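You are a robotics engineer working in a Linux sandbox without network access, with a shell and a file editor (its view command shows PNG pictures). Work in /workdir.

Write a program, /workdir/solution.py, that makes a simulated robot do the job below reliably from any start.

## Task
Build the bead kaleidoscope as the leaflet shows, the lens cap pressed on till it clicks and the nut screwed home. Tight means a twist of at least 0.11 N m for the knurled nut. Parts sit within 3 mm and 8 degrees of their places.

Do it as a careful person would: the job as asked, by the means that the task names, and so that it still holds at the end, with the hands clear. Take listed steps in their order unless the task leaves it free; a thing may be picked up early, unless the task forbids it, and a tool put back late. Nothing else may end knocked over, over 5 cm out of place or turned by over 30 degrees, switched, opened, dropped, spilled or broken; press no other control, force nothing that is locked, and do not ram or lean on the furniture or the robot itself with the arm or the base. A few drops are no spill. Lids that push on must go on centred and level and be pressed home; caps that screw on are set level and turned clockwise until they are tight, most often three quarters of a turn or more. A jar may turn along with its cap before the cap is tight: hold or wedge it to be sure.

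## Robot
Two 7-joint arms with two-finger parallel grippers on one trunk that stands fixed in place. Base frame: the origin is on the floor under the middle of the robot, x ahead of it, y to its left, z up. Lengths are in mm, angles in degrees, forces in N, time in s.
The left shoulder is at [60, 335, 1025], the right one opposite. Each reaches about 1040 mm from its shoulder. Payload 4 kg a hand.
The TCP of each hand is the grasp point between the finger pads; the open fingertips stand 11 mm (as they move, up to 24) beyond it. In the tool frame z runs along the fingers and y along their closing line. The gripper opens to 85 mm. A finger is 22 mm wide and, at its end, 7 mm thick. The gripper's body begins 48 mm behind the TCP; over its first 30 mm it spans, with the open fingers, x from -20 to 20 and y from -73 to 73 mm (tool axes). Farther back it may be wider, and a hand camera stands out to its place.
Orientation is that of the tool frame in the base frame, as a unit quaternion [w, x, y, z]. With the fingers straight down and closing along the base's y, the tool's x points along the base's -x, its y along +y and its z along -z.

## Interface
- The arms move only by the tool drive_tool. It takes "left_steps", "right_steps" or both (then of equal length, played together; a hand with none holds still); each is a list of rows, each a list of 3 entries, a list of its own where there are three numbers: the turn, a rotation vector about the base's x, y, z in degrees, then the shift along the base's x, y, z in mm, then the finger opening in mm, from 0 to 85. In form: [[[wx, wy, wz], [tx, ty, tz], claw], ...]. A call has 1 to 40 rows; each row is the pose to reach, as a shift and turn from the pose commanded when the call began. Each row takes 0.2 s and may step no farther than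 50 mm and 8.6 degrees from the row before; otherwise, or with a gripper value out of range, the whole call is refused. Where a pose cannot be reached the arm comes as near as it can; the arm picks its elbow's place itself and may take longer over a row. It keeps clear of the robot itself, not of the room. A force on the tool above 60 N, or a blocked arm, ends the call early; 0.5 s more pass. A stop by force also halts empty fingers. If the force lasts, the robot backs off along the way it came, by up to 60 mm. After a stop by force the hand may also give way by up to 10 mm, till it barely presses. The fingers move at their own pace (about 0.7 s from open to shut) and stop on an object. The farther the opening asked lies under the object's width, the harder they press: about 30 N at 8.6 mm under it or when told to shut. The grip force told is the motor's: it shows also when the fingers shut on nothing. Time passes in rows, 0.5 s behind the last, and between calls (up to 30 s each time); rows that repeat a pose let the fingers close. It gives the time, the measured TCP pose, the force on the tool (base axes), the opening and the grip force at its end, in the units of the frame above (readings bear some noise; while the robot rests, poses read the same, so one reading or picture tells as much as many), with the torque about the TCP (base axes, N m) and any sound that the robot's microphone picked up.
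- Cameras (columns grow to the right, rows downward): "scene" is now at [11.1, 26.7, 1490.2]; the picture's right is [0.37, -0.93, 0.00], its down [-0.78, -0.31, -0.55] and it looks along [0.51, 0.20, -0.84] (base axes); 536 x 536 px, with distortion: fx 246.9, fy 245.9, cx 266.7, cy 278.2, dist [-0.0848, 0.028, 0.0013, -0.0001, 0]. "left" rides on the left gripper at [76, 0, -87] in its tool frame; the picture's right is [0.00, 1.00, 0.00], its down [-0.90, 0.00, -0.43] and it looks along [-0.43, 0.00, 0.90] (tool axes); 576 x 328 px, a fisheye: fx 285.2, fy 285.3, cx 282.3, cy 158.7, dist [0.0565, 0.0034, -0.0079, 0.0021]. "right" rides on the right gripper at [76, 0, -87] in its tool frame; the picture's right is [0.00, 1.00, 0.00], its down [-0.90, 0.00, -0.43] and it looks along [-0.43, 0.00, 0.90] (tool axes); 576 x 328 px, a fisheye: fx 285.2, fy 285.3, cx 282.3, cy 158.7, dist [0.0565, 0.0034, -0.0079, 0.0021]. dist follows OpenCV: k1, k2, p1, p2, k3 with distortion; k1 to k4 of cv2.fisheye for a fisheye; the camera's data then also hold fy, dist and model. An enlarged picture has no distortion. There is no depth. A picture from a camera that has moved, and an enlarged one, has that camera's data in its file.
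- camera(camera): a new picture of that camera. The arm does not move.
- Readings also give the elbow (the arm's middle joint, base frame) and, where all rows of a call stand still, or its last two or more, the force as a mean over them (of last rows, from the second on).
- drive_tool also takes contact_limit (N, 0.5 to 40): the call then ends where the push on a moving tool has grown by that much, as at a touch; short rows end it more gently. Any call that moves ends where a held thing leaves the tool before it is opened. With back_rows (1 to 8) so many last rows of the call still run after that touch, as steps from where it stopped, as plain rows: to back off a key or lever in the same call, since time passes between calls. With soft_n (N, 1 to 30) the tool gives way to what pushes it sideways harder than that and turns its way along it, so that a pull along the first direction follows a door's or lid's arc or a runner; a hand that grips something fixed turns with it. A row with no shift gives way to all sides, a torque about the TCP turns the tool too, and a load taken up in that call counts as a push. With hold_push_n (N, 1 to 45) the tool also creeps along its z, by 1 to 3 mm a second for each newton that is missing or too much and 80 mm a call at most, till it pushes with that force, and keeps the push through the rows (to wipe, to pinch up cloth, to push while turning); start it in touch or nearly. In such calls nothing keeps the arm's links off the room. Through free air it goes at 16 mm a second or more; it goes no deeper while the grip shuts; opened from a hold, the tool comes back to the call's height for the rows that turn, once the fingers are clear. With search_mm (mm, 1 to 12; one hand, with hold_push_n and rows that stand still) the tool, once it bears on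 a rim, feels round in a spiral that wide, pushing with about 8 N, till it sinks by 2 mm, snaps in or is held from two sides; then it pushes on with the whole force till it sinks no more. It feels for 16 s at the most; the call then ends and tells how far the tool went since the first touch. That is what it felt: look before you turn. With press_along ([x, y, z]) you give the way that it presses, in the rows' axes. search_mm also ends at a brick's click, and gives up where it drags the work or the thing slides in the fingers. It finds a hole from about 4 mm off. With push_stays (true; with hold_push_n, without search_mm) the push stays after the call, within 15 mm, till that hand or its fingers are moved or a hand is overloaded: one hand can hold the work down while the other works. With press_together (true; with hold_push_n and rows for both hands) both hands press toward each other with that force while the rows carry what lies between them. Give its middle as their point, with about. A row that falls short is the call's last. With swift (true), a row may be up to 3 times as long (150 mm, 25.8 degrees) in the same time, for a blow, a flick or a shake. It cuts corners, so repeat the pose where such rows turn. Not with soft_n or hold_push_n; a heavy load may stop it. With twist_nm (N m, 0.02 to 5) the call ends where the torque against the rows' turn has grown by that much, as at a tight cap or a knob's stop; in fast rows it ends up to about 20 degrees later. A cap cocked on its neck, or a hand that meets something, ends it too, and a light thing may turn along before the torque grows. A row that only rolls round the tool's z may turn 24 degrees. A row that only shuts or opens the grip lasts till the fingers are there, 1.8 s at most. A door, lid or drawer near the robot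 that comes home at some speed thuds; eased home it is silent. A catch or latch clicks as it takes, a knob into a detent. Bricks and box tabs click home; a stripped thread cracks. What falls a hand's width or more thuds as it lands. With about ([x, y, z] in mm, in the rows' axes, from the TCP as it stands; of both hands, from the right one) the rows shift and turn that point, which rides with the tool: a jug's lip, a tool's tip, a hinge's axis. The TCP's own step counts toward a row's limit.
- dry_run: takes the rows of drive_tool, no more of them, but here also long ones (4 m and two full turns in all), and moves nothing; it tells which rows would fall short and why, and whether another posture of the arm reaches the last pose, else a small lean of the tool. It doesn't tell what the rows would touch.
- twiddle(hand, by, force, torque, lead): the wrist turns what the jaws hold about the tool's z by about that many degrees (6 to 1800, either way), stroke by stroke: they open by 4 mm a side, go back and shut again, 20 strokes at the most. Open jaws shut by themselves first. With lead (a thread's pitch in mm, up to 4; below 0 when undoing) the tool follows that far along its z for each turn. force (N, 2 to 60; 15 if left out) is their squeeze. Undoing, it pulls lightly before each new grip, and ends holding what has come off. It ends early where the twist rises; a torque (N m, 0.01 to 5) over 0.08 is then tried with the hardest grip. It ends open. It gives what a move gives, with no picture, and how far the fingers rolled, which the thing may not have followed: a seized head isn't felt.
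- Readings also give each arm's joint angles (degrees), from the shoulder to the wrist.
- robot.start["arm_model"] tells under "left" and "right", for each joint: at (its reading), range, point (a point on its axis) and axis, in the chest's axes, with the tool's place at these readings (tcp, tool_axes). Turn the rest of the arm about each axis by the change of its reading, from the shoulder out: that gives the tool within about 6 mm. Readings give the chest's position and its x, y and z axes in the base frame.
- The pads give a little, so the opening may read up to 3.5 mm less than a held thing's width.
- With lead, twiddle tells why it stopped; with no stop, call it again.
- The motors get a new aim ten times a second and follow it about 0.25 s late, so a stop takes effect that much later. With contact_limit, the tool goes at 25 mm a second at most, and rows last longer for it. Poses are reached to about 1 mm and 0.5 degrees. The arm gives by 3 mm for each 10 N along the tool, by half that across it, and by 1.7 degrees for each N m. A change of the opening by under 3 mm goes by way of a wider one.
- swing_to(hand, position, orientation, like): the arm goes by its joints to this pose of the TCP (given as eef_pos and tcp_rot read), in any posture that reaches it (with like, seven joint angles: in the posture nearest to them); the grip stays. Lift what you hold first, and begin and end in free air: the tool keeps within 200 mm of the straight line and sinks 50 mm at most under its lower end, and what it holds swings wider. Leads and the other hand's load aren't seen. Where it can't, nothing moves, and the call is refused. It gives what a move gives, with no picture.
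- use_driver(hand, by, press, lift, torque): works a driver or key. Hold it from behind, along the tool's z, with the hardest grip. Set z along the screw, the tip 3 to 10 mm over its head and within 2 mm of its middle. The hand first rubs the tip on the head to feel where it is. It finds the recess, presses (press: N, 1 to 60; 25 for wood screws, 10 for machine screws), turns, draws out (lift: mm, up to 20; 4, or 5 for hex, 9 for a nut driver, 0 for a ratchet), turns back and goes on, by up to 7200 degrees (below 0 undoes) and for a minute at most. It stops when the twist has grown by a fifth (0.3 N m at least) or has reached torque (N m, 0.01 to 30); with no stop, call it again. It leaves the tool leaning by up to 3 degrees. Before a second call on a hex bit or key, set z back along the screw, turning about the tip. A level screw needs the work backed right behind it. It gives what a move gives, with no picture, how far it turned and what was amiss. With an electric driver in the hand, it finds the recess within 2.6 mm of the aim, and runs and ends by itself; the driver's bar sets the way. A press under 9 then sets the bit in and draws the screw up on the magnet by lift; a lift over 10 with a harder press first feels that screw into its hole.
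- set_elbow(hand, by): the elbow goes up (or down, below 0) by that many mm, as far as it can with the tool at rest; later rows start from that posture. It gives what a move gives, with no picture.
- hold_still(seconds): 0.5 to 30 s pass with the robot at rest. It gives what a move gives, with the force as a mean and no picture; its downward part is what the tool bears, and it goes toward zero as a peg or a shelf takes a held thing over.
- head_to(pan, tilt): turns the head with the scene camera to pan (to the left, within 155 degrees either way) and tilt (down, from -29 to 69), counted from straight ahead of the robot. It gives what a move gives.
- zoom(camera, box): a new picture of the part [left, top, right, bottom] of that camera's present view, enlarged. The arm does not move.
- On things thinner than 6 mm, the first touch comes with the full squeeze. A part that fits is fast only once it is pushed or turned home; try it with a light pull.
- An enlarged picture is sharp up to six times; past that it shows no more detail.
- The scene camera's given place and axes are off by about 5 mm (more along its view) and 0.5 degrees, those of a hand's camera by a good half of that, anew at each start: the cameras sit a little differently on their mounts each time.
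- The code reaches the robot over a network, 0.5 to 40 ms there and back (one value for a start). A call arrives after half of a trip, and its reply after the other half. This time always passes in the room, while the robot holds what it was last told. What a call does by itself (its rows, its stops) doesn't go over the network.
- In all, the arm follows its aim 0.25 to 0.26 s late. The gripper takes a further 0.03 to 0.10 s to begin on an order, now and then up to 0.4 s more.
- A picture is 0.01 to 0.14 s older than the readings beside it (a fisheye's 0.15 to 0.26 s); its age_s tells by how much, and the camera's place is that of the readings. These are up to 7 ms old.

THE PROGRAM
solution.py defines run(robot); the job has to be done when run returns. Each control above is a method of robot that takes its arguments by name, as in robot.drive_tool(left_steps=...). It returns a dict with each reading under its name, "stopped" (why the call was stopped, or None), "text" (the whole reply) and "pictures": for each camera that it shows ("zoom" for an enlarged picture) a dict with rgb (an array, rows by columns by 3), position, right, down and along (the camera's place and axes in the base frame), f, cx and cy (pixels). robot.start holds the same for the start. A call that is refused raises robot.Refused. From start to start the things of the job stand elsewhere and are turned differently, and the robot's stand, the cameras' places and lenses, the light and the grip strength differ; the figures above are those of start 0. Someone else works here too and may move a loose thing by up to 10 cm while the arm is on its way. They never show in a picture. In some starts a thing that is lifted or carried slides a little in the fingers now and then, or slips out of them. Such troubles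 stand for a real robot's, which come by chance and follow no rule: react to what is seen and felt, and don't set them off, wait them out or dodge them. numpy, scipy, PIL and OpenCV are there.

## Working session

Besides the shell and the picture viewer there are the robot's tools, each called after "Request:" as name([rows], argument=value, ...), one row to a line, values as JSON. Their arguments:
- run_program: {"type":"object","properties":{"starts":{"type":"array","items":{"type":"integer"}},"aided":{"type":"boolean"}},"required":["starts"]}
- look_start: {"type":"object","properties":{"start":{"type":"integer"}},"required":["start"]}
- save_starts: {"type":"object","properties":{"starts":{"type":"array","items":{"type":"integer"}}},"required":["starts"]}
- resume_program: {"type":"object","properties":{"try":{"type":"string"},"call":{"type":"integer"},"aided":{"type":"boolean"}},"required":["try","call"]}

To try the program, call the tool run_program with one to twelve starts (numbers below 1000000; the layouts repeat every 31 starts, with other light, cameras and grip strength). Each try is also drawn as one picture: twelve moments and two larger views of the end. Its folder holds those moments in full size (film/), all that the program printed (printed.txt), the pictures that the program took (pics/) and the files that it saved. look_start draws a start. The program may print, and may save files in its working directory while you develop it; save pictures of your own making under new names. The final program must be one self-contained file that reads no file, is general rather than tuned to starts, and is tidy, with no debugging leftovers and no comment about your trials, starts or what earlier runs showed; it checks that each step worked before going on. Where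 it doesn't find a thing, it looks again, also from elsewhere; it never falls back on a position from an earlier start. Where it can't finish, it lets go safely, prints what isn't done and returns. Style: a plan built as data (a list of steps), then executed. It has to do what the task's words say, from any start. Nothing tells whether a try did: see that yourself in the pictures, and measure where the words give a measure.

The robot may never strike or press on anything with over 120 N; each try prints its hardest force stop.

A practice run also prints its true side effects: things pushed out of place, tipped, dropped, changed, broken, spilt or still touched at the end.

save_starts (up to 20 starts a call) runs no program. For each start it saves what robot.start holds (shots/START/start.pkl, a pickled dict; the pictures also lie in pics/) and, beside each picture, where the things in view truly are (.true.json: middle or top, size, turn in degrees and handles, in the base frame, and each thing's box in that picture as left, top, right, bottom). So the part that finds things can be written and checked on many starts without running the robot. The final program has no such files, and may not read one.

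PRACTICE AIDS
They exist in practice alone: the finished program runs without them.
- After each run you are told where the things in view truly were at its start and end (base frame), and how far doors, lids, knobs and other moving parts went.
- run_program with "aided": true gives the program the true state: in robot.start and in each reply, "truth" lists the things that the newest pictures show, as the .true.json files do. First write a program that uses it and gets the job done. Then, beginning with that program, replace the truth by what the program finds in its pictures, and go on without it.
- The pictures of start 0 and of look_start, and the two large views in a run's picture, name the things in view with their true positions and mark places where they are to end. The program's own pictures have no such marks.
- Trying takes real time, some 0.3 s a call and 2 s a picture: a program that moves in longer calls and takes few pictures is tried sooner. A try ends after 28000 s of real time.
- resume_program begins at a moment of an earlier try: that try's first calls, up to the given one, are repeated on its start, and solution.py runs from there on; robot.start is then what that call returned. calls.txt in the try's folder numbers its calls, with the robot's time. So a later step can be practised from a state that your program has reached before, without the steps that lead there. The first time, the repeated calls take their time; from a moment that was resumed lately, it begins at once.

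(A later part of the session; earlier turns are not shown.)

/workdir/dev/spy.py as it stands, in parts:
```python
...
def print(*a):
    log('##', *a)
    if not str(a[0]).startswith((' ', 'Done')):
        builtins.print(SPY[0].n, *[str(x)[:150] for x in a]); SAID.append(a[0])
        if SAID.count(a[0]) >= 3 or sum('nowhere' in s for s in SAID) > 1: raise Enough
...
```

```bash
cd /workdir && sed -n 1320,1630p solution.py
```

```text
        outline = self.bench.axle_outline(view, guess) if seat else TUBE.outline
        tube = fit([view], outline, nudge(view, outline, guess, 5.6), "xy", (0.3, 0.15))
        if view.match(outline.placed(tube), 0.3) < 0.4:
            raise Trouble("the tube is not where it was seen")
        self.bench.places[TUBE] = tube
        return tube([seat, 0, 0])

    def line_up(self):
        """Measure load and seat in one picture. Returns the foot of the seat's axis."""
        self.travel(self.hover_pose())
        self.check_load()
        part, tube = self.load.part, self.bench.places[TUBE]
        load = (self.hand.pose * self.load.pose)(rings((min(part.radius, 20) + 4, part.height)).points)
        seat = rings((14, AXLE_HEIGHT), (14, BOSS_HEIGHT), x=AXLE_OFFSET) if part.seat[0] else rings((24, MOUTH_HEIGHT))
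        view = self.eye.zoom(np.vstack([load, tube(seat.points)]))
        self.measure_load(view)
        return self.measure_seat(view)

    def load_height(self, foot):
        return (self.hand.pose * self.load.pose).at[2] - foot[2]

    def lower(self, foot, entrance, deep_enough):
        """Bring the load over its seat and down till it rests. True if it got that deep."""
        hand, load = self.hand, self.load
        above = hand.pose.shifted(foot - (hand.pose * load.pose).at)
        hand.go(above.shifted((AXLE_HEIGHT + 16) * UP), step=20)
        hand.move(above.shifted((entrance + 10) * UP), contact_limit=3)
        for aside in PROBES:
            hand.steer(above.shifted(aside + (max(self.load_height(foot), entrance) + 2.5) * UP))
            for push in (3,) if load.part is CAP else (3, 7):
                hand.feel((load.part.seat[2] - 8 - self.load_height(foot)) * UP, 1.6, push)
                self.check_load()
                if self.load_height(foot) < deep_enough:
                    return True
        slid = self.load_height(foot) - entrance
        if 2 < slid < 12:            # it rests on the entrance, which tells its true height
            load.pose = hand.pose.inverse() * (hand.pose * load.pose).shifted(-slid * UP)
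        return False

    def mount(self, entrance, deep_enough):
        """The load's height is known only roughly, so each further try asks for a little less."""
        for allowance in (0, 1, 2):
            if self.lower(self.line_up(), entrance, deep_enough + allowance):
                return
        raise Trouble(f"the {self.load.part.name} does not go into place")

    # ------------------------------------------------ the steps

    def survey(self, _):
        board = find_board(View(self.robot.start["pictures"]["scene"]))
        for pan in (0, 45, -45):
            if board is None:
                self.robot.head_to(pan=pan, tilt=50)
                board = find_board(View(self.robot.camera(camera="scene")["pictures"]["scene"]))
        if board is None:
            raise Trouble("the bead board is nowhere to be seen")
        self.bench = bench = Bench(board)
        side = self.holder.azimuth(board.at) - 25
        self.holder_rest = Pose(self.holder.shoulder + 620 * heading(side), tool_frame(side, HOLDER_PITCH))
        self.holder.swing(self.holder_rest, HOLDER_POSTURE)
        self.hand.swing_elbow_up(self.over(board([*SURVEYS[0][0], 0]), 420, 60))
        views = [self.overlook(board([*spot, 0])) for spot in SURVEYS[0]]
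        bench.board = fit(views, FELT_EDGE, board, "xyzc", (8, 4, 2, 1, 0.5))
        self.note(views, TUBE)
        for part in (TUBE, *bench.loose()):
            if not bench.posture(part):
                self.find(part)

    def stand_tube(self, part):
        self.locate_tube()
        if not self.tube_stands_well(part):
            if self.take(part):
                self.put_down()
            else:
                self.make_room(part)
            self.locate_tube()

    def check_tube(self):
        """After a mishap the tube may stand elsewhere: find it, and draw it back if it is out of easy reach."""
        if self.unsure:
            tube = self.locate_tube()
            if flat(tube.at - self.hand.shoulder) > EASY_REACH + 70:
                self.slide_tube()
            self.unsure = False

    def slide_on(self, part):
        self.check_tube()
        self.fetch(part)
        entrance = AXLE_HEIGHT if part.seat[0] else MOUTH_HEIGHT
        self.mount(entrance, entrance - 15)
        self.release()

    def set_cap(self, part):
        """Set the cap over the tube's mouth. If the last try left it cocked there, take it off first."""
        hand = self.hand
        if self.cap_left and not self.has_clicked(part):
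            (load, tool), self.cap_left = self.cap_left, None
            hand.opening = load.width + 12
            self.travel(self.raised(tool))
            hand.go(tool, contact_limit=4)
            hand.set_fingers(part.width - 10)
            self.load = load
            self.recover()
        self.check_tube()
        self.fetch(part)
        hand.sounds = ""
        self.mount(MOUTH_HEIGHT, MOUTH_HEIGHT - 4.8)
        self.cap_left = self.load, hand.aim
        self.release()

    def press_home(self, part):
        """Press on the cap's rim with both fingertips."""
        hand, tube = self.hand, self.bench.places[TUBE]
        above = Grasp(Grip(36, part.height + 10, 0), self.facing(tube), 0).tool(part, tube * standing(part.seat))
        hand.opening = 28.0
        self.travel(self.raised(above))
        hand.go(above, contact_limit=5)
        hand.feel(-27 * UP, 0.7, 22)
        hand.go(above)

    def start_nut(self, part):
        """Set the nut on the axle, turn it back, then on by one stroke, and try it with a light pull."""
        hand = self.hand
        self.check_tube()
        self.fetch(part)
        self.line_up()
        self.hold_tube()
        for _ in range(3):
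            self.lower(self.line_up(), AXLE_HEIGHT, np.inf)
            axis = (hand.aim * self.load.pose).at
            hand.roll(wrap(tool_yaw(hand.aim) - hand.azimuth(axis)) - NUT_STROKE / 2, axis, 8)
            hand.roll(NUT_STROKE, axis, 8, twist_nm=0.08, hold_push_n=3)
            if self.load_is_stuck():
                self.bench.fitted.append(part)
                self.nut_axis = axis
                return self.release()
        raise Trouble("the nut does not catch its thread")

    def hold_tube(self):
        holder, tube = self.holder, self.bench.places[TUBE]
        axes = tool_frame(holder.azimuth(tube.at), HOLDER_PITCH)
        grip = Pose(tube([0, 0, 48]) - 8 * axes[:, 2], axes)
        holder.opening = 62.0
        holder.go(holder.within_reach(grip.shifted(-150 * axes[:, 2] + 60 * UP)))
        holder.go(grip.shifted(-70 * axes[:, 2]))
        holder.go(grip, contact_limit=5)
        holder.set_fingers(TUBE.width - 14)
        if abs(holder.width - TUBE.width) > 4:
            raise Trouble("the right hand did not get hold of the tube")

    def let_go_of_tube(self):
        holder, self.nut_axis = self.holder, None
        if np.linalg.norm(holder.pose.at - self.holder_rest.at) > 20:
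            holder.set_fingers(62)
            holder.move(holder.aim.shifted(-70 * holder.aim.axes[:, 2]), step=20)
            holder.move(holder.within_reach(holder.aim.shifted(-80 * holder.aim.axes[:, 2] + 60 * UP)))
            holder.move(self.holder_rest)

    def screw_home(self, part):
        """Spin the nut down the thread, stroke by stroke, till it is tight."""
        hand, stalls = self.hand, 0
        if self.nut_axis is None:
            self.nut_axis = self.locate_tube()(part.seat)
            self.hold_tube()
        ahead = hand.azimuth(self.nut_axis)
        grip = Pose(np.append(self.nut_axis[:2], self.bench.places[TUBE].at[2] + part.seat[2] + fingertip(part.width)),
                    tool_frame(ahead - NUT_STROKE / 2, 0))
        hand.opening = part.width + 14
        if angle_between(hand.aim, grip) > 30:
            self.travel(self.raised(grip))
        for _ in range(14):
            hand.go(grip.turned(tool_yaw(hand.aim) - tool_yaw(grip), grip.at), contact_limit=5)
            hand.roll(wrap(tool_yaw(hand.aim) - ahead) - NUT_STROKE / 2, grip.at, 23)
            hand.set_fingers(part.width - 10)
            if abs(hand.width - part.width) > 4:
                raise Trouble("the fingers did not close on the nut")
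            hand.roll(NUT_STROKE, grip.at, 23, NUT_LEAD, twist_nm=0.08)
            if hand.stopped:
                stalls += 1
                self.tighten()
            hand.set_fingers(part.width + 14)
            if self.twist > (TWIST_AIMED_AT if stalls < 4 else TWIST_ENOUGH):
                return self.let_go_of_tube()
        raise Trouble("the nut turns without getting tight")

    def tighten(self):
        """Turn on by small steps and note the highest twist."""
        hand = self.hand
        for _ in range(10):
            hand.roll(2.5, hand.aim.at, 1.5)
            twists = []
            for _ in range(3):
                hand.drive([hand.aim])
                twists.append(hand.torque[2])
            self.twist = max(self.twist, np.mean(twists))
            if self.twist > TWIST_AIMED_AT:
                return

    def clear_hands(self, _):
        self.let_go_of_tube()
        self.travel(self.over(self.bench.places[TUBE].at, 420, 150))

    # ------------------------------------------------ the checks

    def all_found(self, _):
        return self.bench is not None and all(map(self.bench.posture, (TUBE, *self.bench.loose())))

    def tube_stands_well(self, _):
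        tube = self.bench.places.get(TUBE)
        if tube is None or abs(wrap(tube.yaw - self.axle_yaw(tube.at))) > 35:
            return False
        best = free_spots(self.bench, self.hand, TUBE, tube.at)[0]
        return spot_cost(self.bench, self.hand, TUBE, tube.at) < spot_cost(self.bench, self.hand, TUBE, best) + 3

    def is_seated(self, part, higher=0):
        """Look at the tube from above: is the part on it, at its height or by so much higher?"""
        bench = self.bench
        if bench.posture(part):
            return False
        if TUBE not in bench.places:
            self.find(TUBE)
        before = list(bench.fitted)
        for behind in (45, 75):
            view = self.look_at_tube(behind)
            bench.fitted = before + [part] * (part not in before)
            seen = bench.sight_tube(view, bench.places[TUBE].at, 45)
            if seen and bench.shows_at_seat(view, part, seen[1].shifted(higher * UP)):
                bench.places[TUBE] = seen[1]
                return True
            bench.fitted = before
        return False

    def has_clicked(self, _):
        return "snap" in self.hand.sounds or "click" in self.hand.sounds

    def is_started(self, part):
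        return part in self.bench.fitted or self.is_seated(part, NUT_THREAD)

    def is_tight(self, part):
        return self.twist > TWIST_ENOUGH and self.is_seated(part)

    def hands_are_clear(self, _):
        return all(flat(hand.pose.at - self.bench.places[TUBE].at) > 100 for hand in (self.hand, self.holder))

    def recover(self):
        """After a mishap: both hands let go safely and draw back."""
        if self.bench is None:
            return
        self.unsure = True
        if self.holds_load() and self.load_is_stuck():
            self.release()
        if self.holder_rest:
            self.let_go_of_tube()
        if self.holds_load():
            self.rise()
            self.put_down()
        self.release()
        self.rise()


# ---------------------------------------------------------------- the plan

@dataclass
class Step:
    title: str
    do: object
    check: object
    part: Part = None
    tries: int = 5


PLAN = [
    Step("find the board and the parts", Builder.survey, Builder.all_found, tries=2),
    Step("stand the tube within easy reach", Builder.stand_tube, Builder.tube_stands_well, TUBE),
    Step("slide the mirror prism into the tube", Builder.slide_on, Builder.is_seated, PRISM),
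    Step("set the lens cap on the tube", Builder.set_cap, Builder.is_seated, CAP),
    Step("press the lens cap on till it clicks", Builder.press_home, Builder.has_clicked, CAP, tries=3),
    Step("put the spacer collar on the axle", Builder.slide_on, Builder.is_seated, COLLAR),
    Step("put the blue wheel on the axle", Builder.slide_on, Builder.is_seated, BLUE_WHEEL),
    Step("put the red wheel on the axle", Builder.slide_on, Builder.is_seated, RED_WHEEL),
    Step("start the knurled nut on its thread", Builder.start_nut, Builder.is_started, NUT),
    Step("screw the knurled nut home", Builder.screw_home, Builder.is_tight, NUT, tries=3),
    Step("take both hands away", Builder.clear_hands, Builder.hands_are_clear),
]


def carry_out(builder, step):
    """Try a step till its check holds. True if it does."""
    mishaps = (Trouble, builder.robot.Refused)
    for _ in range(step.tries):
        try:
            try:
                step.do(builder, step.part)
            except mishaps as mishap:
                print(f"{step.title}: {mishap}")
                builder.recover()
            if step.check(builder, step.part):
                return True
        except mishaps as mishap:
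            print(f"{step.title}: {mishap}")
    return False


def run(robot):
    builder = Builder(robot)
    for number, step in enumerate(PLAN):
        if not carry_out(builder, step):
            print("Not done:", "; ".join(left.title for left in PLAN[number:]))
            return
        print("Done:", step.title)
    print(f"Finished. The nut was tightened with {builder.twist:.2f} N m.")
```

```bash
cd /workdir && ls runs/029_start22; cat runs/029_start22/printed.txt; cut -c1-170 runs/029_start22/calls.txt | head -60
```

```text
calls.txt
film
film.png
pics
printed.txt
solution.py
Done: find the board and the parts
Done: stand the tube within easy reach
Done: slide the mirror prism into the tube
Done: set the lens cap on the tube
Done: press the lens cap on till it clicks
Done: put the spacer collar on the axle
Done: put the blue wheel on the axle
Done: put the red wheel on the axle
Done: start the knurled nut on its thread
Done: screw the knurled nut home
Done: take both hands away
Finished. The nut was tightened with 0.19 N m.
1 11.1 s swing_to
2 12.0 s drive_tool
3 16.5 s swing_to
4 17.4 s drive_tool
5 18.4 s drive_tool
6 18.4 s zoom
7 20.1 s drive_tool
8 20.1 s zoom
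9 21.9 s drive_tool
10 21.9 s zoom
11 23.7 s drive_tool
12 23.7 s zoom
13 40.2 s drive_tool
14 40.2 s zoom
15 43.4 s drive_tool
16 44.6 s drive_tool
17 44.6 s zoom
18 45.7 s drive_tool
19 53.6 s drive_tool
20 54.7 s drive_tool
21 56.0 s drive_tool
22 59.3 s drive_tool
23 65.4 s drive_tool
24 73.0 s drive_tool
25 75.8 s drive_tool
26 76.9 s drive_tool
27 78.6 s drive_tool
28 83.8 s drive_tool
29 90.5 s swing_to
30 91.5 s drive_tool
31 91.5 s zoom
32 92.7 s drive_tool
33 92.8 s zoom
34 96.4 s drive_tool
35 97.3 s drive_tool
36 97.4 s zoom
37 98.4 s drive_tool
38 104.5 s drive_tool
39 105.8 s drive_tool
40 107.2 s drive_tool
41 108.2 s drive_tool
42 111.7 s drive_tool
43 112.6 s drive_tool
44 115.5 s drive_tool
45 116.6 s drive_tool
46 118.1 s drive_tool
47 119.4 s drive_tool
48 119.4 s zoom
49 121.9 s drive_tool
50 121.9 s zoom
51 125.8 s drive_tool
52 129.6 s drive_tool
53 129.6 s zoom
54 131.4 s drive_tool
55 133.8 s drive_tool
56 135.1 s drive_tool
57 136.4 s drive_tool
58 138.3 s drive_tool
59 140.8 s drive_tool
60 140.8 s zoom
```

```bash
cd /workdir && cat runs/031_start22/solution.py; cat runs/031_start22/printed.txt; echo; awk 'NR>60{printf "%s:%s:%s  ", $1,$2,substr($4,1,2)}' runs/029_start22/calls.txt; echo; cat dev/tr.sh; cat dev/mk.sh; ls runs/029_start22/film runs/029_start22/pics | tr '\n' ' '
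```

```text
def run(robot):
    s = robot.start
    print({k: s[k] for k in ('t', 'stopped', 'left_eef_pos', 'left_contact_force', 'left_joint angles', 'left_elbow', 'left_gripper_width')})
{'t': 91.5, 'stopped': None, 'left_eef_pos': [615.5, 226.7, 948.3], 'left_contact_force': [-1.0, 0.6, 0.3], 'left_joint angles': [28.6, 28.2, 12.6, 94.4, 17.7, 40.7, -56.1], 'left_elbow': [238.3, 239.5, 1396.7], 'left_gripper_width': 85.2}

61:142.7:dr  62:146.0:dr  63:146.9:dr  64:153.7:dr  65:154.8:dr  66:156.2:dr  67:157.5:dr  68:157.5:zo  69:160.3:dr  70:160.3:zo  71:163.8:dr  72:170.3:dr  73:170.3:zo  74:171.7:dr  75:173.7:dr  76:174.8:dr  77:176.1:dr  78:178.0:dr  79:180.5:dr  80:180.5:zo  81:182.5:dr  82:185.8:dr  83:186.8:dr  84:189.2:dr  85:190.1:dr  86:191.6:dr  87:192.5:dr  88:194.7:dr  89:195.8:dr  90:197.2:dr  91:198.5:dr  92:198.5:zo  93:200.1:dr  94:203.1:dr  95:209.9:dr  96:210.8:dr  97:212.1:dr  98:214.0:dr  99:214.0:zo  100:217.6:dr  101:224.0:dr  102:224.0:zo  103:225.2:dr  104:227.1:dr  105:228.2:dr  106:229.6:dr  107:231.5:dr  108:233.6:dr  109:233.6:zo  110:235.2:dr  111:236.2:dr  112:237.1:dr  113:245.3:dr  114:246.4:dr  115:247.7:dr  116:249.2:dr  117:249.2:zo  118:251.7:dr  119:251.8:zo  120:256.1:dr  121:262.3:dr  122:262.3:zo  123:263.5:dr  124:265.2:dr  125:266.5:dr  126:267.9:dr  127:269.8:dr  128:272.6:dr  129:272.6:zo  130:275.0:dr  131:276.0:dr  132:276.9:dr  133:285.1:dr  134:286.2:dr  135:287.5:dr  136:289.1:dr  137:291.6:sw  138:292.6:dr  139:292.6:zo  140:294.9:dr  141:294.9:zo  142:297.3:dr  143:303.6:dr  144:303.6:zo  145:304.8:dr  146:306.5:dr  147:307.8:dr  148:309.1:dr  149:311.0:dr  150:312.9:dr  151:313.0:zo  152:315.3:dr  153:316.3:dr  154:317.2:dr  155:323.5:dr  156:324.6:dr  157:325.8:dr  158:327.3:dr  159:327.3:zo  160:329.6:dr  161:329.6:zo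  162:332.2:dr  163:332.2:zo  164:335.8:dr  165:337.5:dr  166:341.0:dr  167:342.4:dr  168:347.1:dr  169:348.4:dr  170:350.3:dr  171:352.0:dr  172:354.3:dr  173:356.1:dr  174:357.4:dr  175:357.4:zo  176:359.6:dr  177:359.7:zo  178:362.4:dr  179:368.6:dr  180:368.7:zo  181:370.4:dr  182:372.6:dr  183:373.7:dr  184:375.0:dr  185:376.9:dr  186:378.7:dr  187:378.7:zo  188:380.9:dr  189:381.8:dr  190:383.5:dr  191:387.1:dr  192:388.4:dr  193:389.3:dr  194:389.3:zo  195:390.8:dr  196:391.7:dr  197:392.6:dr  198:395.6:dr  199:399.5:dr  200:407.2:dr  201:409.2:dr  202:410.4:dr  203:411.9:dr  204:416.7:dr  205:418.0:dr  206:422.6:dr  207:423.7:dr  208:424.6:dr  209:429.3:dr  210:430.4:dr  211:434.8:dr  212:436.0:dr  213:436.9:dr  214:441.5:dr  215:442.6:dr  216:447.1:dr  217:448.2:dr  218:449.2:dr  219:453.8:dr  220:454.9:dr  221:459.4:dr  222:460.5:dr  223:461.4:dr  224:465.8:dr  225:467.1:dr  226:471.7:dr  227:472.8:dr  228:473.7:dr  229:478.3:dr  230:479.9:dr  231:484.3:dr  232:485.4:dr  233:486.3:dr  234:490.9:dr  235:492.0:dr  236:495.5:dr  237:496.4:dr  238:497.2:dr  239:497.9:dr  240:498.6:dr  241:499.5:dr  242:500.2:dr  243:500.9:dr  244:501.7:dr  245:502.6:dr  246:503.3:dr  247:504.0:dr  248:504.8:dr  249:505.9:dr  250:507.0:dr  251:508.9:dr  252:510.6:dr  253:514.8:dr  254:515.9:dr  255:520.4:dr  256:520.4:zo  257:522.8:dr  
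#!/bin/bash
# tr.sh RUN_startS [from] [to] [all]
f=/workdir/runs/$1/trace.txt
if [ -n "$4" ]; then awk -v a=${2:-0} -v b=${3:-9999} '$1>=a && $1<=b' $f | cut -c1-190; else grep -v "  \. [lr] \| view \|noted\|Done" $f | awk -v a=${2:-0} -v b=${3:-9999} '$1>=a && $1<=b' | cut -c1-150; fi
#!/bin/bash
cd /workdir/dev; if [ "$1" = final ]; then cat src/*.py > ../solution.py; else cat src/*.py spy.py $1 > ../solution.py; fi; python3 -m py_compile ../solution.py; python3 -m pyflakes ../solution.py 2>/dev/null | grep -v redefinition; date
runs/029_start22/film: 00_0s.png 01_40s.png 02_59s.png 03_84s.png 04_112s.png 05_141s.png 06_174s.png 07_224s.png 08_285s.png 09_360s.png 10_423s.png 11_523s.png  runs/029_start22/pics: 000_left.json 000_left.png 000_right.json 000_right.png 000_scene.json 000_scene.png 008_zoom.json 008_zoom.png 010_zoom.json 010_zoom.png 013_zoom.json 013_zoom.png 015_zoom.json 015_zoom.png 018_zoom.json 018_zoom.png 021_zoom.json 021_zoom.png 043_zoom.json 043_zoom.png 045_zoom.json 045_zoom.png 049_zoom.json 049_zoom.png 064_zoom.json 064_zoom.png 066_zoom.json 066_zoom.png 070_zoom.json 070_zoom.png 079_zoom.json 079_zoom.png 088_zoom.json 088_zoom.png 090_zoom.json 090_zoom.png 094_zoom.json 094_zoom.png 102_zoom.json 102_zoom.png 116_zoom.json 116_zoom.png 124_zoom.json 124_zoom.png 128_zoom.json 128_zoom.png 135_zoom.json 135_zoom.png 145_zoom.json 145_zoom.png 147_zoom.json 147_zoom.png 150_zoom.json 150_zoom.png 158_zoom.json 158_zoom.png 169_zoom.json 169_zoom.png 171_zoom.json 171_zoom.png 175_zoom.json 175_zoom.png 182_zoom.json 182_zoom.png 191_zoom.json 191_zoom.png 193_zoom.json 193_zoom.png 195_zoom.json 195_zoom.png 208_zoom.json 208_zoom.png 211_zoom.json 211_zoom.png 214_zoom.json 214_zoom.png 222_zoom.json 222_zoom.png 229_zoom.json 229_zoom.png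 296_zoom.json 296_zoom.png 
```

View /workdir/runs/029_start22/film.png

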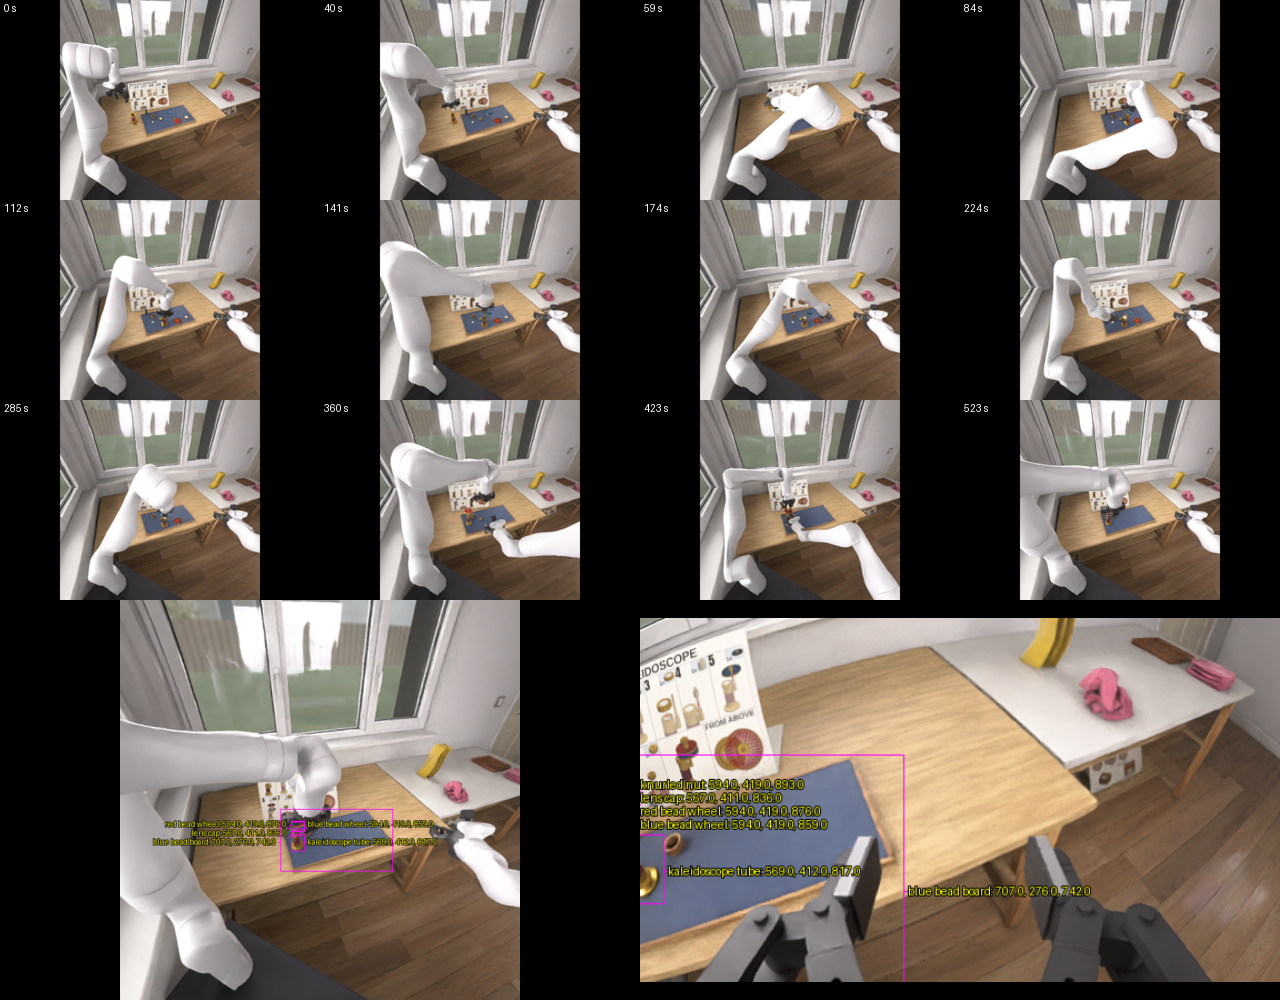

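```bash
cd /workdir && cat > solution.py <<'EOF'
def run(robot):
    s = robot.start
    print({k: s.get(k) for k in ('t', 'stopped', 'left_eef_pos', 'left_contact_force', 'left_joint angles', 'left_elbow', 'left_gripper_width', 'right_eef_pos', 'right_contact_force')})
EOF
```

```text
(no output)
```

Request:
resume_program(try="029_start22", call=257)

```text
start 22: the program ran to its end; ended at 523 s after 0 calls; force stops 1, the hardest at 66 N; side effects: none; picture: runs/032_start22/film.png
truly, at the start (base frame, mm): kaleidoscope tube middle [523.0, 550.0, 808.0], turned -136.0 degrees; mirror prism middle [654.0, 482.0, 778.0], turned -124.0 degrees; spacer collar middle [588.0, 378.0, 746.0], turned 146.0 degrees; blue bead wheel middle [775.0, 281.0, 747.0], turned -135.0 degrees; red bead wheel middle [711.0, 169.0, 747.0], turned -39.0 degrees; lens cap middle [786.0, 105.0, 745.0], turned -38.0 degrees; knurled nut middle [653.0, 327.0, 746.0], turned -31.0 degrees
truly, at the end (base frame, mm): kaleidoscope tube middle [569.0, 412.0, 817.0], turned 17.0 degrees; mirror prism middle [564.0, 409.0, 798.0], turned -132.0 degrees; spacer collar middle [595.0, 419.0, 844.0], turned 165.0 degrees; blue bead wheel middle [594.0, 419.0, 859.0], turned -87.0 degrees; red bead wheel middle [594.0, 419.0, 876.0], turned -30.0 degrees; lens cap middle [567.0, 411.0, 836.0], turned 0.0 degrees; knurled nut middle [594.0, 419.0, 893.0], turned -12.0 degrees; blue bead board middle [707.0, 276.0, 742.0], turned -45.0 degrees
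{'t': 522.8, 'stopped': None, 'left_eef_pos': [434.4, 284.3, 1048.5], 'left_contact_force': [-1.0, 0.6, 0.3], 'left_joint angles': [28.0, 2.3, 1.8, 109.8, 27.6, 61.3, -81.3], 'left_elbow': [76.3, 327.5, 1446.7], 'left_gripper_width': 85.2, 'right_eef_pos': [646.9, -132.9, 1025.3], 'right_contact_force': [0.2, -0.8, -0.4]}
```

```bash
cd /workdir; cat solution.py; md5sum dev/final_A.py; ls runs | tail -4
```

```text
def run(robot):
    s = robot.start
    print({k: s.get(k) for k in ('t', 'stopped', 'left_eef_pos', 'left_contact_force', 'left_joint angles', 'left_elbow', 'left_gripper_width', 'right_eef_pos', 'right_contact_force')})
d35a22b2f3fae334e628986cf15cd2d8  dev/final_A.py
029_start30
030_start22
031_start22
032_start22
```

Request:
resume_program(try="029_start22", call=163)

```text
start 22: the program ran to its end; ended at 332 s after 0 calls; force stops 0; side effects: none; picture: runs/033_start22/film.png
truly, at the start (base frame, mm): kaleidoscope tube middle [523.0, 550.0, 808.0], turned -136.0 degrees; mirror prism middle [654.0, 482.0, 778.0], turned -124.0 degrees; spacer collar middle [588.0, 378.0, 746.0], turned 146.0 degrees; blue bead wheel middle [775.0, 281.0, 747.0], turned -135.0 degrees; red bead wheel middle [711.0, 169.0, 747.0], turned -39.0 degrees; lens cap middle [786.0, 105.0, 745.0], turned -38.0 degrees; knurled nut middle [653.0, 327.0, 746.0], turned -31.0 degrees
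truly, at the end (base frame, mm): kaleidoscope tube middle [612.0, 267.0, 817.0], turned 19.0 degrees; mirror prism middle [607.0, 265.0, 798.0], turned -130.0 degrees; spacer collar middle [638.0, 276.0, 844.0], turned 167.0 degrees; blue bead wheel middle [637.0, 276.0, 859.0], turned -85.0 degrees; red bead wheel middle [637.0, 276.0, 876.0], turned -28.0 degrees; lens cap middle [611.0, 267.0, 836.0], turned 2.0 degrees; knurled nut middle [653.0, 327.0, 746.0], turned -31.0 degrees; blue bead board middle [707.0, 276.0, 742.0], turned -45.0 degrees; kaleidoscope leaflet middle [834.0, 550.0, 863.0], turned -51.0 degrees
{'t': 332.2, 'stopped': None, 'left_eef_pos': [538.1, 236.6, 948.7], 'left_contact_force': [-0.3, -0.2, 0.2], 'left_joint angles': [36.2, 19.6, 17.7, 109.2, 21.2, 35.5, -61.6], 'left_elbow': [174.6, 250.2, 1420.5], 'left_gripper_width': 85.2, 'right_eef_pos': [647.6, -133.8, 1025.1], 'right_contact_force': [0.5, 0.2, 0.1]}
```

Request:
resume_program(try="029_start22", call=192)

```text
start 22: the program ran to its end; ended at 388 s after 0 calls; force stops 1, the hardest at 66 N; side effects: scope tube is still touched; scope nut is still touched; picture: runs/034_start22/film.png
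truly, at the start (base frame, mm): kaleidoscope tube middle [523.0, 550.0, 808.0], turned -136.0 degrees; mirror prism middle [654.0, 482.0, 778.0], turned -124.0 degrees; spacer collar middle [588.0, 378.0, 746.0], turned 146.0 degrees; blue bead wheel middle [775.0, 281.0, 747.0], turned -135.0 degrees; red bead wheel middle [711.0, 169.0, 747.0], turned -39.0 degrees; lens cap middle [786.0, 105.0, 745.0], turned -38.0 degrees; knurled nut middle [653.0, 327.0, 746.0], turned -31.0 degrees
truly, at the end (base frame, mm): kaleidoscope tube middle [569.0, 412.0, 817.0], turned 20.0 degrees; spacer collar middle [595.0, 420.0, 844.0], turned 167.0 degrees; blue bead wheel middle [594.0, 420.0, 859.0], turned -85.0 degrees; red bead wheel middle [594.0, 420.0, 876.0], turned -28.0 degrees; lens cap middle [568.0, 411.0, 836.0], turned 3.0 degrees; knurled nut middle [572.0, 411.0, 921.0], turned -12.0 degrees; blue bead board middle [707.0, 276.0, 742.0], turned -45.0 degrees; kaleidoscope leaflet middle [834.0, 550.0, 863.0], turned -51.0 degrees
{'t': 388.4, 'stopped': None, 'left_eef_pos': [573.3, 411.8, 939.2], 'left_contact_force': [-1.0, 0.6, -0.1], 'left_joint angles': [-3.4, 33.4, 9.9, 80.8, -6.2, 66.2, -6.5], 'left_elbow': [293.4, 351.7, 1370.6], 'left_gripper_width': 25.8, 'right_eef_pos': [563.5, 405.0, 790.4], 'right_contact_force': [0.3, -0.6, 0.5]}
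```

Request:
resume_program(try="029_start22", call=189)

```text
start 22: the program ran to its end; ended at 382 s after 0 calls; force stops 1, the hardest at 66 N; side effects: scope nut is still touched; picture: runs/035_start22/film.png
truly, at the start (base frame, mm): kaleidoscope tube middle [523.0, 550.0, 808.0], turned -136.0 degrees; mirror prism middle [654.0, 482.0, 778.0], turned -124.0 degrees; spacer collar middle [588.0, 378.0, 746.0], turned 146.0 degrees; blue bead wheel middle [775.0, 281.0, 747.0], turned -135.0 degrees; red bead wheel middle [711.0, 169.0, 747.0], turned -39.0 degrees; lens cap middle [786.0, 105.0, 745.0], turned -38.0 degrees; knurled nut middle [653.0, 327.0, 746.0], turned -31.0 degrees
truly, at the end (base frame, mm): kaleidoscope tube middle [569.0, 412.0, 817.0], turned 20.0 degrees; blue bead wheel middle [594.0, 420.0, 859.0], turned -85.0 degrees; red bead wheel middle [594.0, 420.0, 876.0], turned -28.0 degrees; lens cap middle [568.0, 411.0, 836.0], turned 3.0 degrees; knurled nut middle [572.0, 411.0, 921.0], turned -12.0 degrees; blue bead board middle [707.0, 276.0, 742.0], turned -45.0 degrees; kaleidoscope leaflet middle [834.0, 550.0, 863.0], turned -51.0 degrees
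{'t': 381.8, 'stopped': None, 'left_eef_pos': [573.3, 411.8, 939.1], 'left_contact_force': [-1.0, 0.6, -0.1], 'left_joint angles': [-3.4, 33.4, 9.9, 80.8, -6.2, 66.2, -6.5], 'left_elbow': [292.5, 350.7, 1376.0], 'left_gripper_width': 25.5, 'right_eef_pos': [486.1, 289.3, 906.3], 'right_contact_force': [-0.7, -0.5, -0.6]}
```

Request:
resume_program(try="029_start22", call=171)

```text
start 22: the program ran to its end; ended at 352 s after 0 calls; force stops 0; side effects: none; picture: runs/036_start22/film.png
truly, at the start (base frame, mm): kaleidoscope tube middle [523.0, 550.0, 808.0], turned -136.0 degrees; mirror prism middle [654.0, 482.0, 778.0], turned -124.0 degrees; spacer collar middle [588.0, 378.0, 746.0], turned 146.0 degrees; blue bead wheel middle [775.0, 281.0, 747.0], turned -135.0 degrees; red bead wheel middle [711.0, 169.0, 747.0], turned -39.0 degrees; lens cap middle [786.0, 105.0, 745.0], turned -38.0 degrees; knurled nut middle [653.0, 327.0, 746.0], turned -31.0 degrees
truly, at the end (base frame, mm): kaleidoscope tube middle [569.0, 412.0, 817.0], turned 20.0 degrees; blue bead wheel middle [594.0, 420.0, 859.0], turned -85.0 degrees; red bead wheel middle [594.0, 420.0, 876.0], turned -28.0 degrees; lens cap middle [568.0, 411.0, 836.0], turned 3.0 degrees; knurled nut middle [653.0, 327.0, 746.0], turned -31.0 degrees; blue bead board middle [707.0, 276.0, 742.0], turned -45.0 degrees; kaleidoscope leaflet middle [834.0, 550.0, 863.0], turned -51.0 degrees
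{'t': 352.0, 'stopped': None, 'left_eef_pos': [538.6, 236.6, 948.8], 'left_contact_force': [-1.0, 0.6, 0.3], 'left_joint angles': [36.1, 19.6, 17.7, 109.1, 21.2, 35.5, -61.5], 'left_elbow': [178.3, 250.5, 1422.7], 'left_gripper_width': 85.2, 'right_eef_pos': [468.6, 303.4, 907.2], 'right_contact_force': [0.2, -0.8, -0.4]}
```

Request:
resume_program(try="029_start22", call=172)

```text
start 22: the program ran to its end; ended at 354 s after 0 calls; force stops 1, the hardest at 66 N; side effects: none; picture: runs/037_start22/film.png
truly, at the start (base frame, mm): kaleidoscope tube middle [523.0, 550.0, 808.0], turned -136.0 degrees; mirror prism middle [654.0, 482.0, 778.0], turned -124.0 degrees; spacer collar middle [588.0, 378.0, 746.0], turned 146.0 degrees; blue bead wheel middle [775.0, 281.0, 747.0], turned -135.0 degrees; red bead wheel middle [711.0, 169.0, 747.0], turned -39.0 degrees; lens cap middle [786.0, 105.0, 745.0], turned -38.0 degrees; knurled nut middle [653.0, 327.0, 746.0], turned -31.0 degrees
truly, at the end (base frame, mm): kaleidoscope tube middle [569.0, 412.0, 817.0], turned 20.0 degrees; blue bead wheel middle [594.0, 420.0, 859.0], turned -85.0 degrees; red bead wheel middle [594.0, 420.0, 876.0], turned -28.0 degrees; lens cap middle [568.0, 411.0, 836.0], turned 3.0 degrees; knurled nut middle [653.0, 327.0, 746.0], turned -31.0 degrees; blue bead board middle [707.0, 276.0, 742.0], turned -45.0 degrees
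{'t': 354.3, 'stopped': 'stopped in row 9 (right hand): the force on the tool passed its limit at 66 N (the readings are from after the stop) (hand on the other arm); the commanded pose is now the measured one', 'left_eef_pos': [562.0, 183.7, 964.1], 'left_contact_force': [-0.9, 0.4, -1.1], 'left_joint angles': [45.1, 25.5, 19.9, 98.6, 23.9, 45.5, -72.1], 'left_elbow': [193.5, 205.7, 1405.0], 'left_gripper_width': 84.7, 'right_eef_pos': [479.5, 174.4, 927.8], 'right_contact_force': [-5.0, 3.5, -1.3]}
```

```bash
cd /workdir/dev && ./mk.sh final && md5sum ../solution.py; cat spy.py; cat ed.py; ls src; sed -n 1,25p ../runs/030_start22/trace.txt | cut -c1-200; ls ../shots | tr '\n' ' '
```

```text
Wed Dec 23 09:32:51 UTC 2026
d35a22b2f3fae334e628986cf15cd2d8  ../solution.py


# ======== dev only
import pickle, time, sys, builtins
np.set_printoptions(precision=1, suppress=True, linewidth=200)
WALL = [4200]; TRUTH = {}; SAID = []
NAMES = {TUBE: 'kaleidoscope tube', PRISM: 'mirror prism', CAP: 'lens cap', COLLAR: 'spacer collar', BLUE_WHEEL: 'blue bead wheel', RED_WHEEL: 'red bead wheel', NUT: 'knurled nut'}
_log = open('trace.txt', 'w'); _t0 = time.time(); SPY = []
def log(*a):
    builtins.print('%3d %4.0f %4.0f' % (SPY[0].n, SPY[0].t, time.time() - _t0), ' '.join(map(str, a)).replace('array', '').replace('np.float64', '').replace("'", '').replace('Grasp(grip=Grip', ''), file=_log, flush=True)
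def print(*a):
    log('##', *a)
    if not str(a[0]).startswith((' ', 'Done')):
        builtins.print(SPY[0].n, *[str(x)[:150] for x in a]); SAID.append(a[0])
        if SAID.count(a[0]) >= 3 or sum('nowhere' in s for s in SAID) > 1: raise Enough
def key(p): return p.name + ('#%d' % postures(p).index(p) if p in FALLEN_PARTS else '')
def tru(part):
    t = TRUTH.get(NAMES.get(postures(part)[0]))
    if not t: return None
    at = np.array([*t['centre'][:2], t['foot_top_z'][0]], float)
    if part is PRISM: at -= 3.3 * heading(t['yaw'])
    if part is TUBE: at -= 1.85 * heading(t['yaw'])
    return at, t['yaw'], t['tilt']
class Spy:
    def __init__(s, r):
        s.r = r; s.start = r.start; s.Refused = r.Refused; s.n = 0; s.t = 0; s.take(r.start); SPY.append(s)
    def take(s, r):
        for t in r.get('truth', []): TRUTH[t['name']] = dict(t, seen=s.n)
        s.t = r.get('t', s.t)
    def __getattr__(s, name):
        def f(**kw):
            if time.time() - _t0 > WALL[0]: raise Enough
            r = getattr(s.r, name)(**kw); s.n += 1; s.take(r)
            if name not in ('zoom', 'camera'):
                h = 'right' if 'right_steps' in kw or kw.get('hand') == 'right' else 'left'
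                log(' .', h[0], len(kw.get(h + '_steps', [])), *[(k[:5], v) for k, v in kw.items() if k in ('contact_limit', 'twist_nm')], r[h + '_eef_pos'], 'F', r[h + '_contact_force'], 'Tz', r[h + '_wrist_torque'][2],
                    'w', r[h + '_gripper_width'], r[h + '_grasp_force'], 'j', np.round(r[h + '_joint angles']).astype(int), (r['stopped'] or '')[8:60], r.get('heard', ''))
            return r
        return f
_zoom = Eye.zoom
_count = [0]
def zoom(self, *a, **k):
    v = _zoom(self, *a, **k)
    by = sys._getframe(1).f_code.co_name
    if by == 'look_down': by = sys._getframe(2).f_code.co_name
    lens = {k: x for k, x in v.lens.items() if k != 'rgb'}
    B = BUILDER[0]; st = None
    if B.bench: st = dict(board=(B.bench.board.at, B.bench.board.axes), fitted=[p.name for p in B.bench.fitted], places={key(p): (x.at, x.axes) for p, x in B.bench.places.items()},
                          load=B.load and (key(B.load.part), B.load.pose.at, B.load.pose.axes))
    pickle.dump(dict(lens=lens, png=cv2.imencode('.png', v.lens['rgb'])[1], at=v.pose.at, axes=v.pose.axes, tcp=(self.hand.pose.at, self.hand.pose.axes),
                     width=self.hand.width, truth=dict(TRUTH), call=self.hand.robot.n, state=st, by=by), open('view%03d.pkl' % _count[0], 'wb'))
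    log('view', _count[0], by)
    _count[0] += 1
    return v
Eye.zoom = zoom
def after(cls, name, say):
    f = getattr(cls, name)
    def g(self, *a, **k):
        before = self.load and self.load.pose.at.copy() if cls is Builder else None
        r = f(self, *a, **k); say(self, a, r, before); return r
    setattr(cls, name, g)
def err(part, pose):
    t = tru(part)
    return (pose.at, round(pose.yaw)) + ((('err', pose.at - t[0], round(wrap(pose.yaw - t[1], 120 if part is PRISM else 360)) if part in (TUBE, PRISM) else '', 'tilt', t[2]),) if t else ())
after(Bench, 'note', lambda s, a, r, b: log('noted', *[(key(s.posture(p)), s.places[s.posture(p)].at.round().astype(int)) for p in r]))
after(Builder, 'locate_tube', lambda s, a, r, b: log('TUBE', *err(TUBE, r)))
after(Builder, 'look_closely', lambda s, a, r, b: log('close', r, key(s.bench.posture(a[0])), *err(a[0], s.bench.places[s.bench.posture(a[0])])))
after(Builder, 'take', lambda s, a, r, b: log('TOOK', key(s.load.part), 'p%d l%d t%d y%d' % (s.load.grasp.grip.pitch, s.load.grasp.grip.low, s.load.grasp.grip.turn, wrap(s.load.grasp.yaw)), s.load.pose.at, 'w', s.hand.width) if r else log('NO ROOM', a[0].name))
after(Builder, 'put_down', lambda s, a, r, b: log('PUT', s.hand.pose.at))
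after(Builder, 'find', lambda s, a, r, b: log('found', key(r), *err(r, s.bench.places[r])))
after(Builder, 'measure_load', lambda s, a, r, b: log('load', s.load.pose.at, 'moved', s.load.pose.at - b, *err(s.load.part, s.hand.pose * s.load.pose)))
after(Builder, 'measure_seat', lambda s, a, r, b: log('seat', r, 'match %.2f' % a[0].match((s.bench.axle_outline(a[0], s.bench.places[TUBE]) if s.load.part.seat[0] else TUBE.outline).placed(s.bench.places[TUBE]), .3), *err(TUBE, s.bench.places[TUBE])))
after(Builder, 'lower', lambda s, a, r, b: log('lowered', r, 'height %.1f' % s.load_height(a[0]), tru(s.load.part), tru(TUBE)))
after(Builder, 'is_seated', lambda s, a, r, b: log('SEATED', a[0].name, r, *err(TUBE, s.bench.places[TUBE]), tru(a[0])))
after(Builder, 'tighten', lambda s, a, r, b: log('twist', s.twist))
for st in PLAN:
    st.do, st.check = getattr(Builder, st.do.__name__), getattr(Builder, st.check.__name__)
BUILDER = []
_init = Builder.__init__
def init(self, robot): BUILDER.append(self); _init(self, robot)
Builder.__init__ = init
_run = run
class Enough(BaseException): pass
def run(robot):
    try: _run(Spy(robot))
    except Enough: builtins.print('ABORTED')
    builtins.print('twist %.2f wall %.0f' % (BUILDER[0].twist, time.time() - _t0))

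class F:
    def __init__(s,p): s.p='/workdir/dev/'+p; s.s=open(s.p).read()
    def sub(s,old,new):
        assert s.s.count(old)==1,(old,s.s.count(old)); s.s=s.s.replace(old,new); s.save()
    def rep(s,a,b,new):
        i=s.s.index(a); j=s.s.index(b,i) if b else len(s.s); s.s=s.s[:i]+new+s.s[j:]; s.save()
    def save(s): open(s.p,'w').write(s.s)
10_geometry.py
20_vision.py
30_board.py
35_parts.py
38_bench.py
40_hand.py
50_grasps.py
60_builder.py
  1   11    7  . r 0 [647.8, -133.8, 1025.2] F [-0.2, 0.2, 0.6] Tz 0.03 w 85.3 0.2 j [  7  25 -15 124  -6 -37   9]  
  2   12    9  . r 2 [647.6, -133.9, 1024.1] F [0.0, -0.3, -0.2] Tz 0.02 w 85.3 0.0 j [  6  25 -15 125  -5 -37  10]  
  3   17   11  . l 0 [474.3, 381.7, 1049.2] F [-0.6, -0.6, -0.2] Tz 0.01 w 85.2 0.1 j [ 16   4  10 108  23  54 -62]  
  4   18   13  . l 2 [474.3, 381.9, 1049.2] F [0.2, 0.7, 0.0] Tz 0.01 w 85.2 0.0 j [ 16   4  10 108  24  54 -62]  
  5   18   14  . l 2 [474.3, 381.9, 1049.1] F [0.1, 1.0, 0.2] Tz 0.02 w 85.2 0.1 j [ 16   4  10 108  24  54 -62]  
  6   18   21 view 0 overlook
  7   20   22  . l 6 [563.9, 274.9, 1049.7] F [0.0, 0.2, -0.2] Tz 0.01 w 85.2 0.1 j [ 22  16   5  93  22  57 -61]  
  8   20   29 view 1 overlook
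  9   22   30  . l 6 [665.4, 176.9, 1049.4] F [0.4, -0.9, 0.0] Tz 0.0 w 85.2 0.0 j [ 24  31   2  69  20  64 -55]  
 10   22   39 view 2 overlook
 11   24   40  . l 6 [759.8, 96.2, 1049.0] F [-0.3, -0.2, -0.4] Tz 0.01 w 85.2 0.0 j [ 26  51   0  32  18  79 -47]  
 12   24   49 view 3 overlook
 12   24   62 noted (tube, ([524, 551, 729])) (blue wheel, ([775, 279, 738])) (red wheel, ([711, 167, 738])) (lens cap, ([786, 103, 738])) (knurled nut, ([654, 326, 738])) (mirror prism, ([657, 485, 7
 12   24   62 ## Done: find the board and the parts
 13   40   69  . l 19 [510.1, 523.3, 938.5] F [-0.1, 0.5, 0.6] Tz 0.02 w 85.2 0.1 j [ -8  18  10 113  19  27 -43]  
 14   40   79 view 4 look_at_tube
 14   40   79 TUBE [524.2 550.3 729.1] -137 (err, ([-0.1, -1. , -0.9]), -1, tilt, 0)
 15   44   81  . l 9 [516.6, 535.4, 932.1] F [-0.2, -0.2, 0.3] Tz 0.01 w 50.5 0.1 j [  53   58   76  128   38   -2 -106]  
 16   45   82  . l 2 (conta, 6) [517.0, 535.3, 920.9] F [0.5, 0.5, -0.5] Tz 0.04 w 50.5 0.1 j [  53   60   76  129   36   -4 -107]  
 17   45   90 view 5 look_closely
 17   45   90 close True tube [524.8 550.6 729.1] -137 (err, ([ 0.5, -0.7, -0.9]), -1, tilt, 0)
 18   46   91  . l 2 [517.8, 536.0, 915.7] F [-0.3, 0.0, 1.2] Tz 0.02 w 50.5 0.0 j [  52   61   75  128   36   -5 -107]  
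 19   54   98  . l 37 (conta, 4) [517.1, 535.1, 804.9] F [0.3, 0.4, -0.5] Tz -0.02 w 50.5 0.1 j [  50   81   68  128   27  -14 -116]  
 20   55  101  . l 2 [517.2, 535.8, 805.1] F [-1.9, 0.5, 0.1] Tz 0.0 w 34.1 25.5 j [  50   80   68  128   27  -13 -116]  
 21   56  103  . l 4 [518.2, 536.2, 814.9] F [0.3, -0.3, -3.9] Tz -0.02 w 34.1 24.9 j [  50   78   69  128   28  -13 -116]  
0 1 10 11 12 13 14 15 16 17 18 19 2 3 4 5 6 7 8 9 
```

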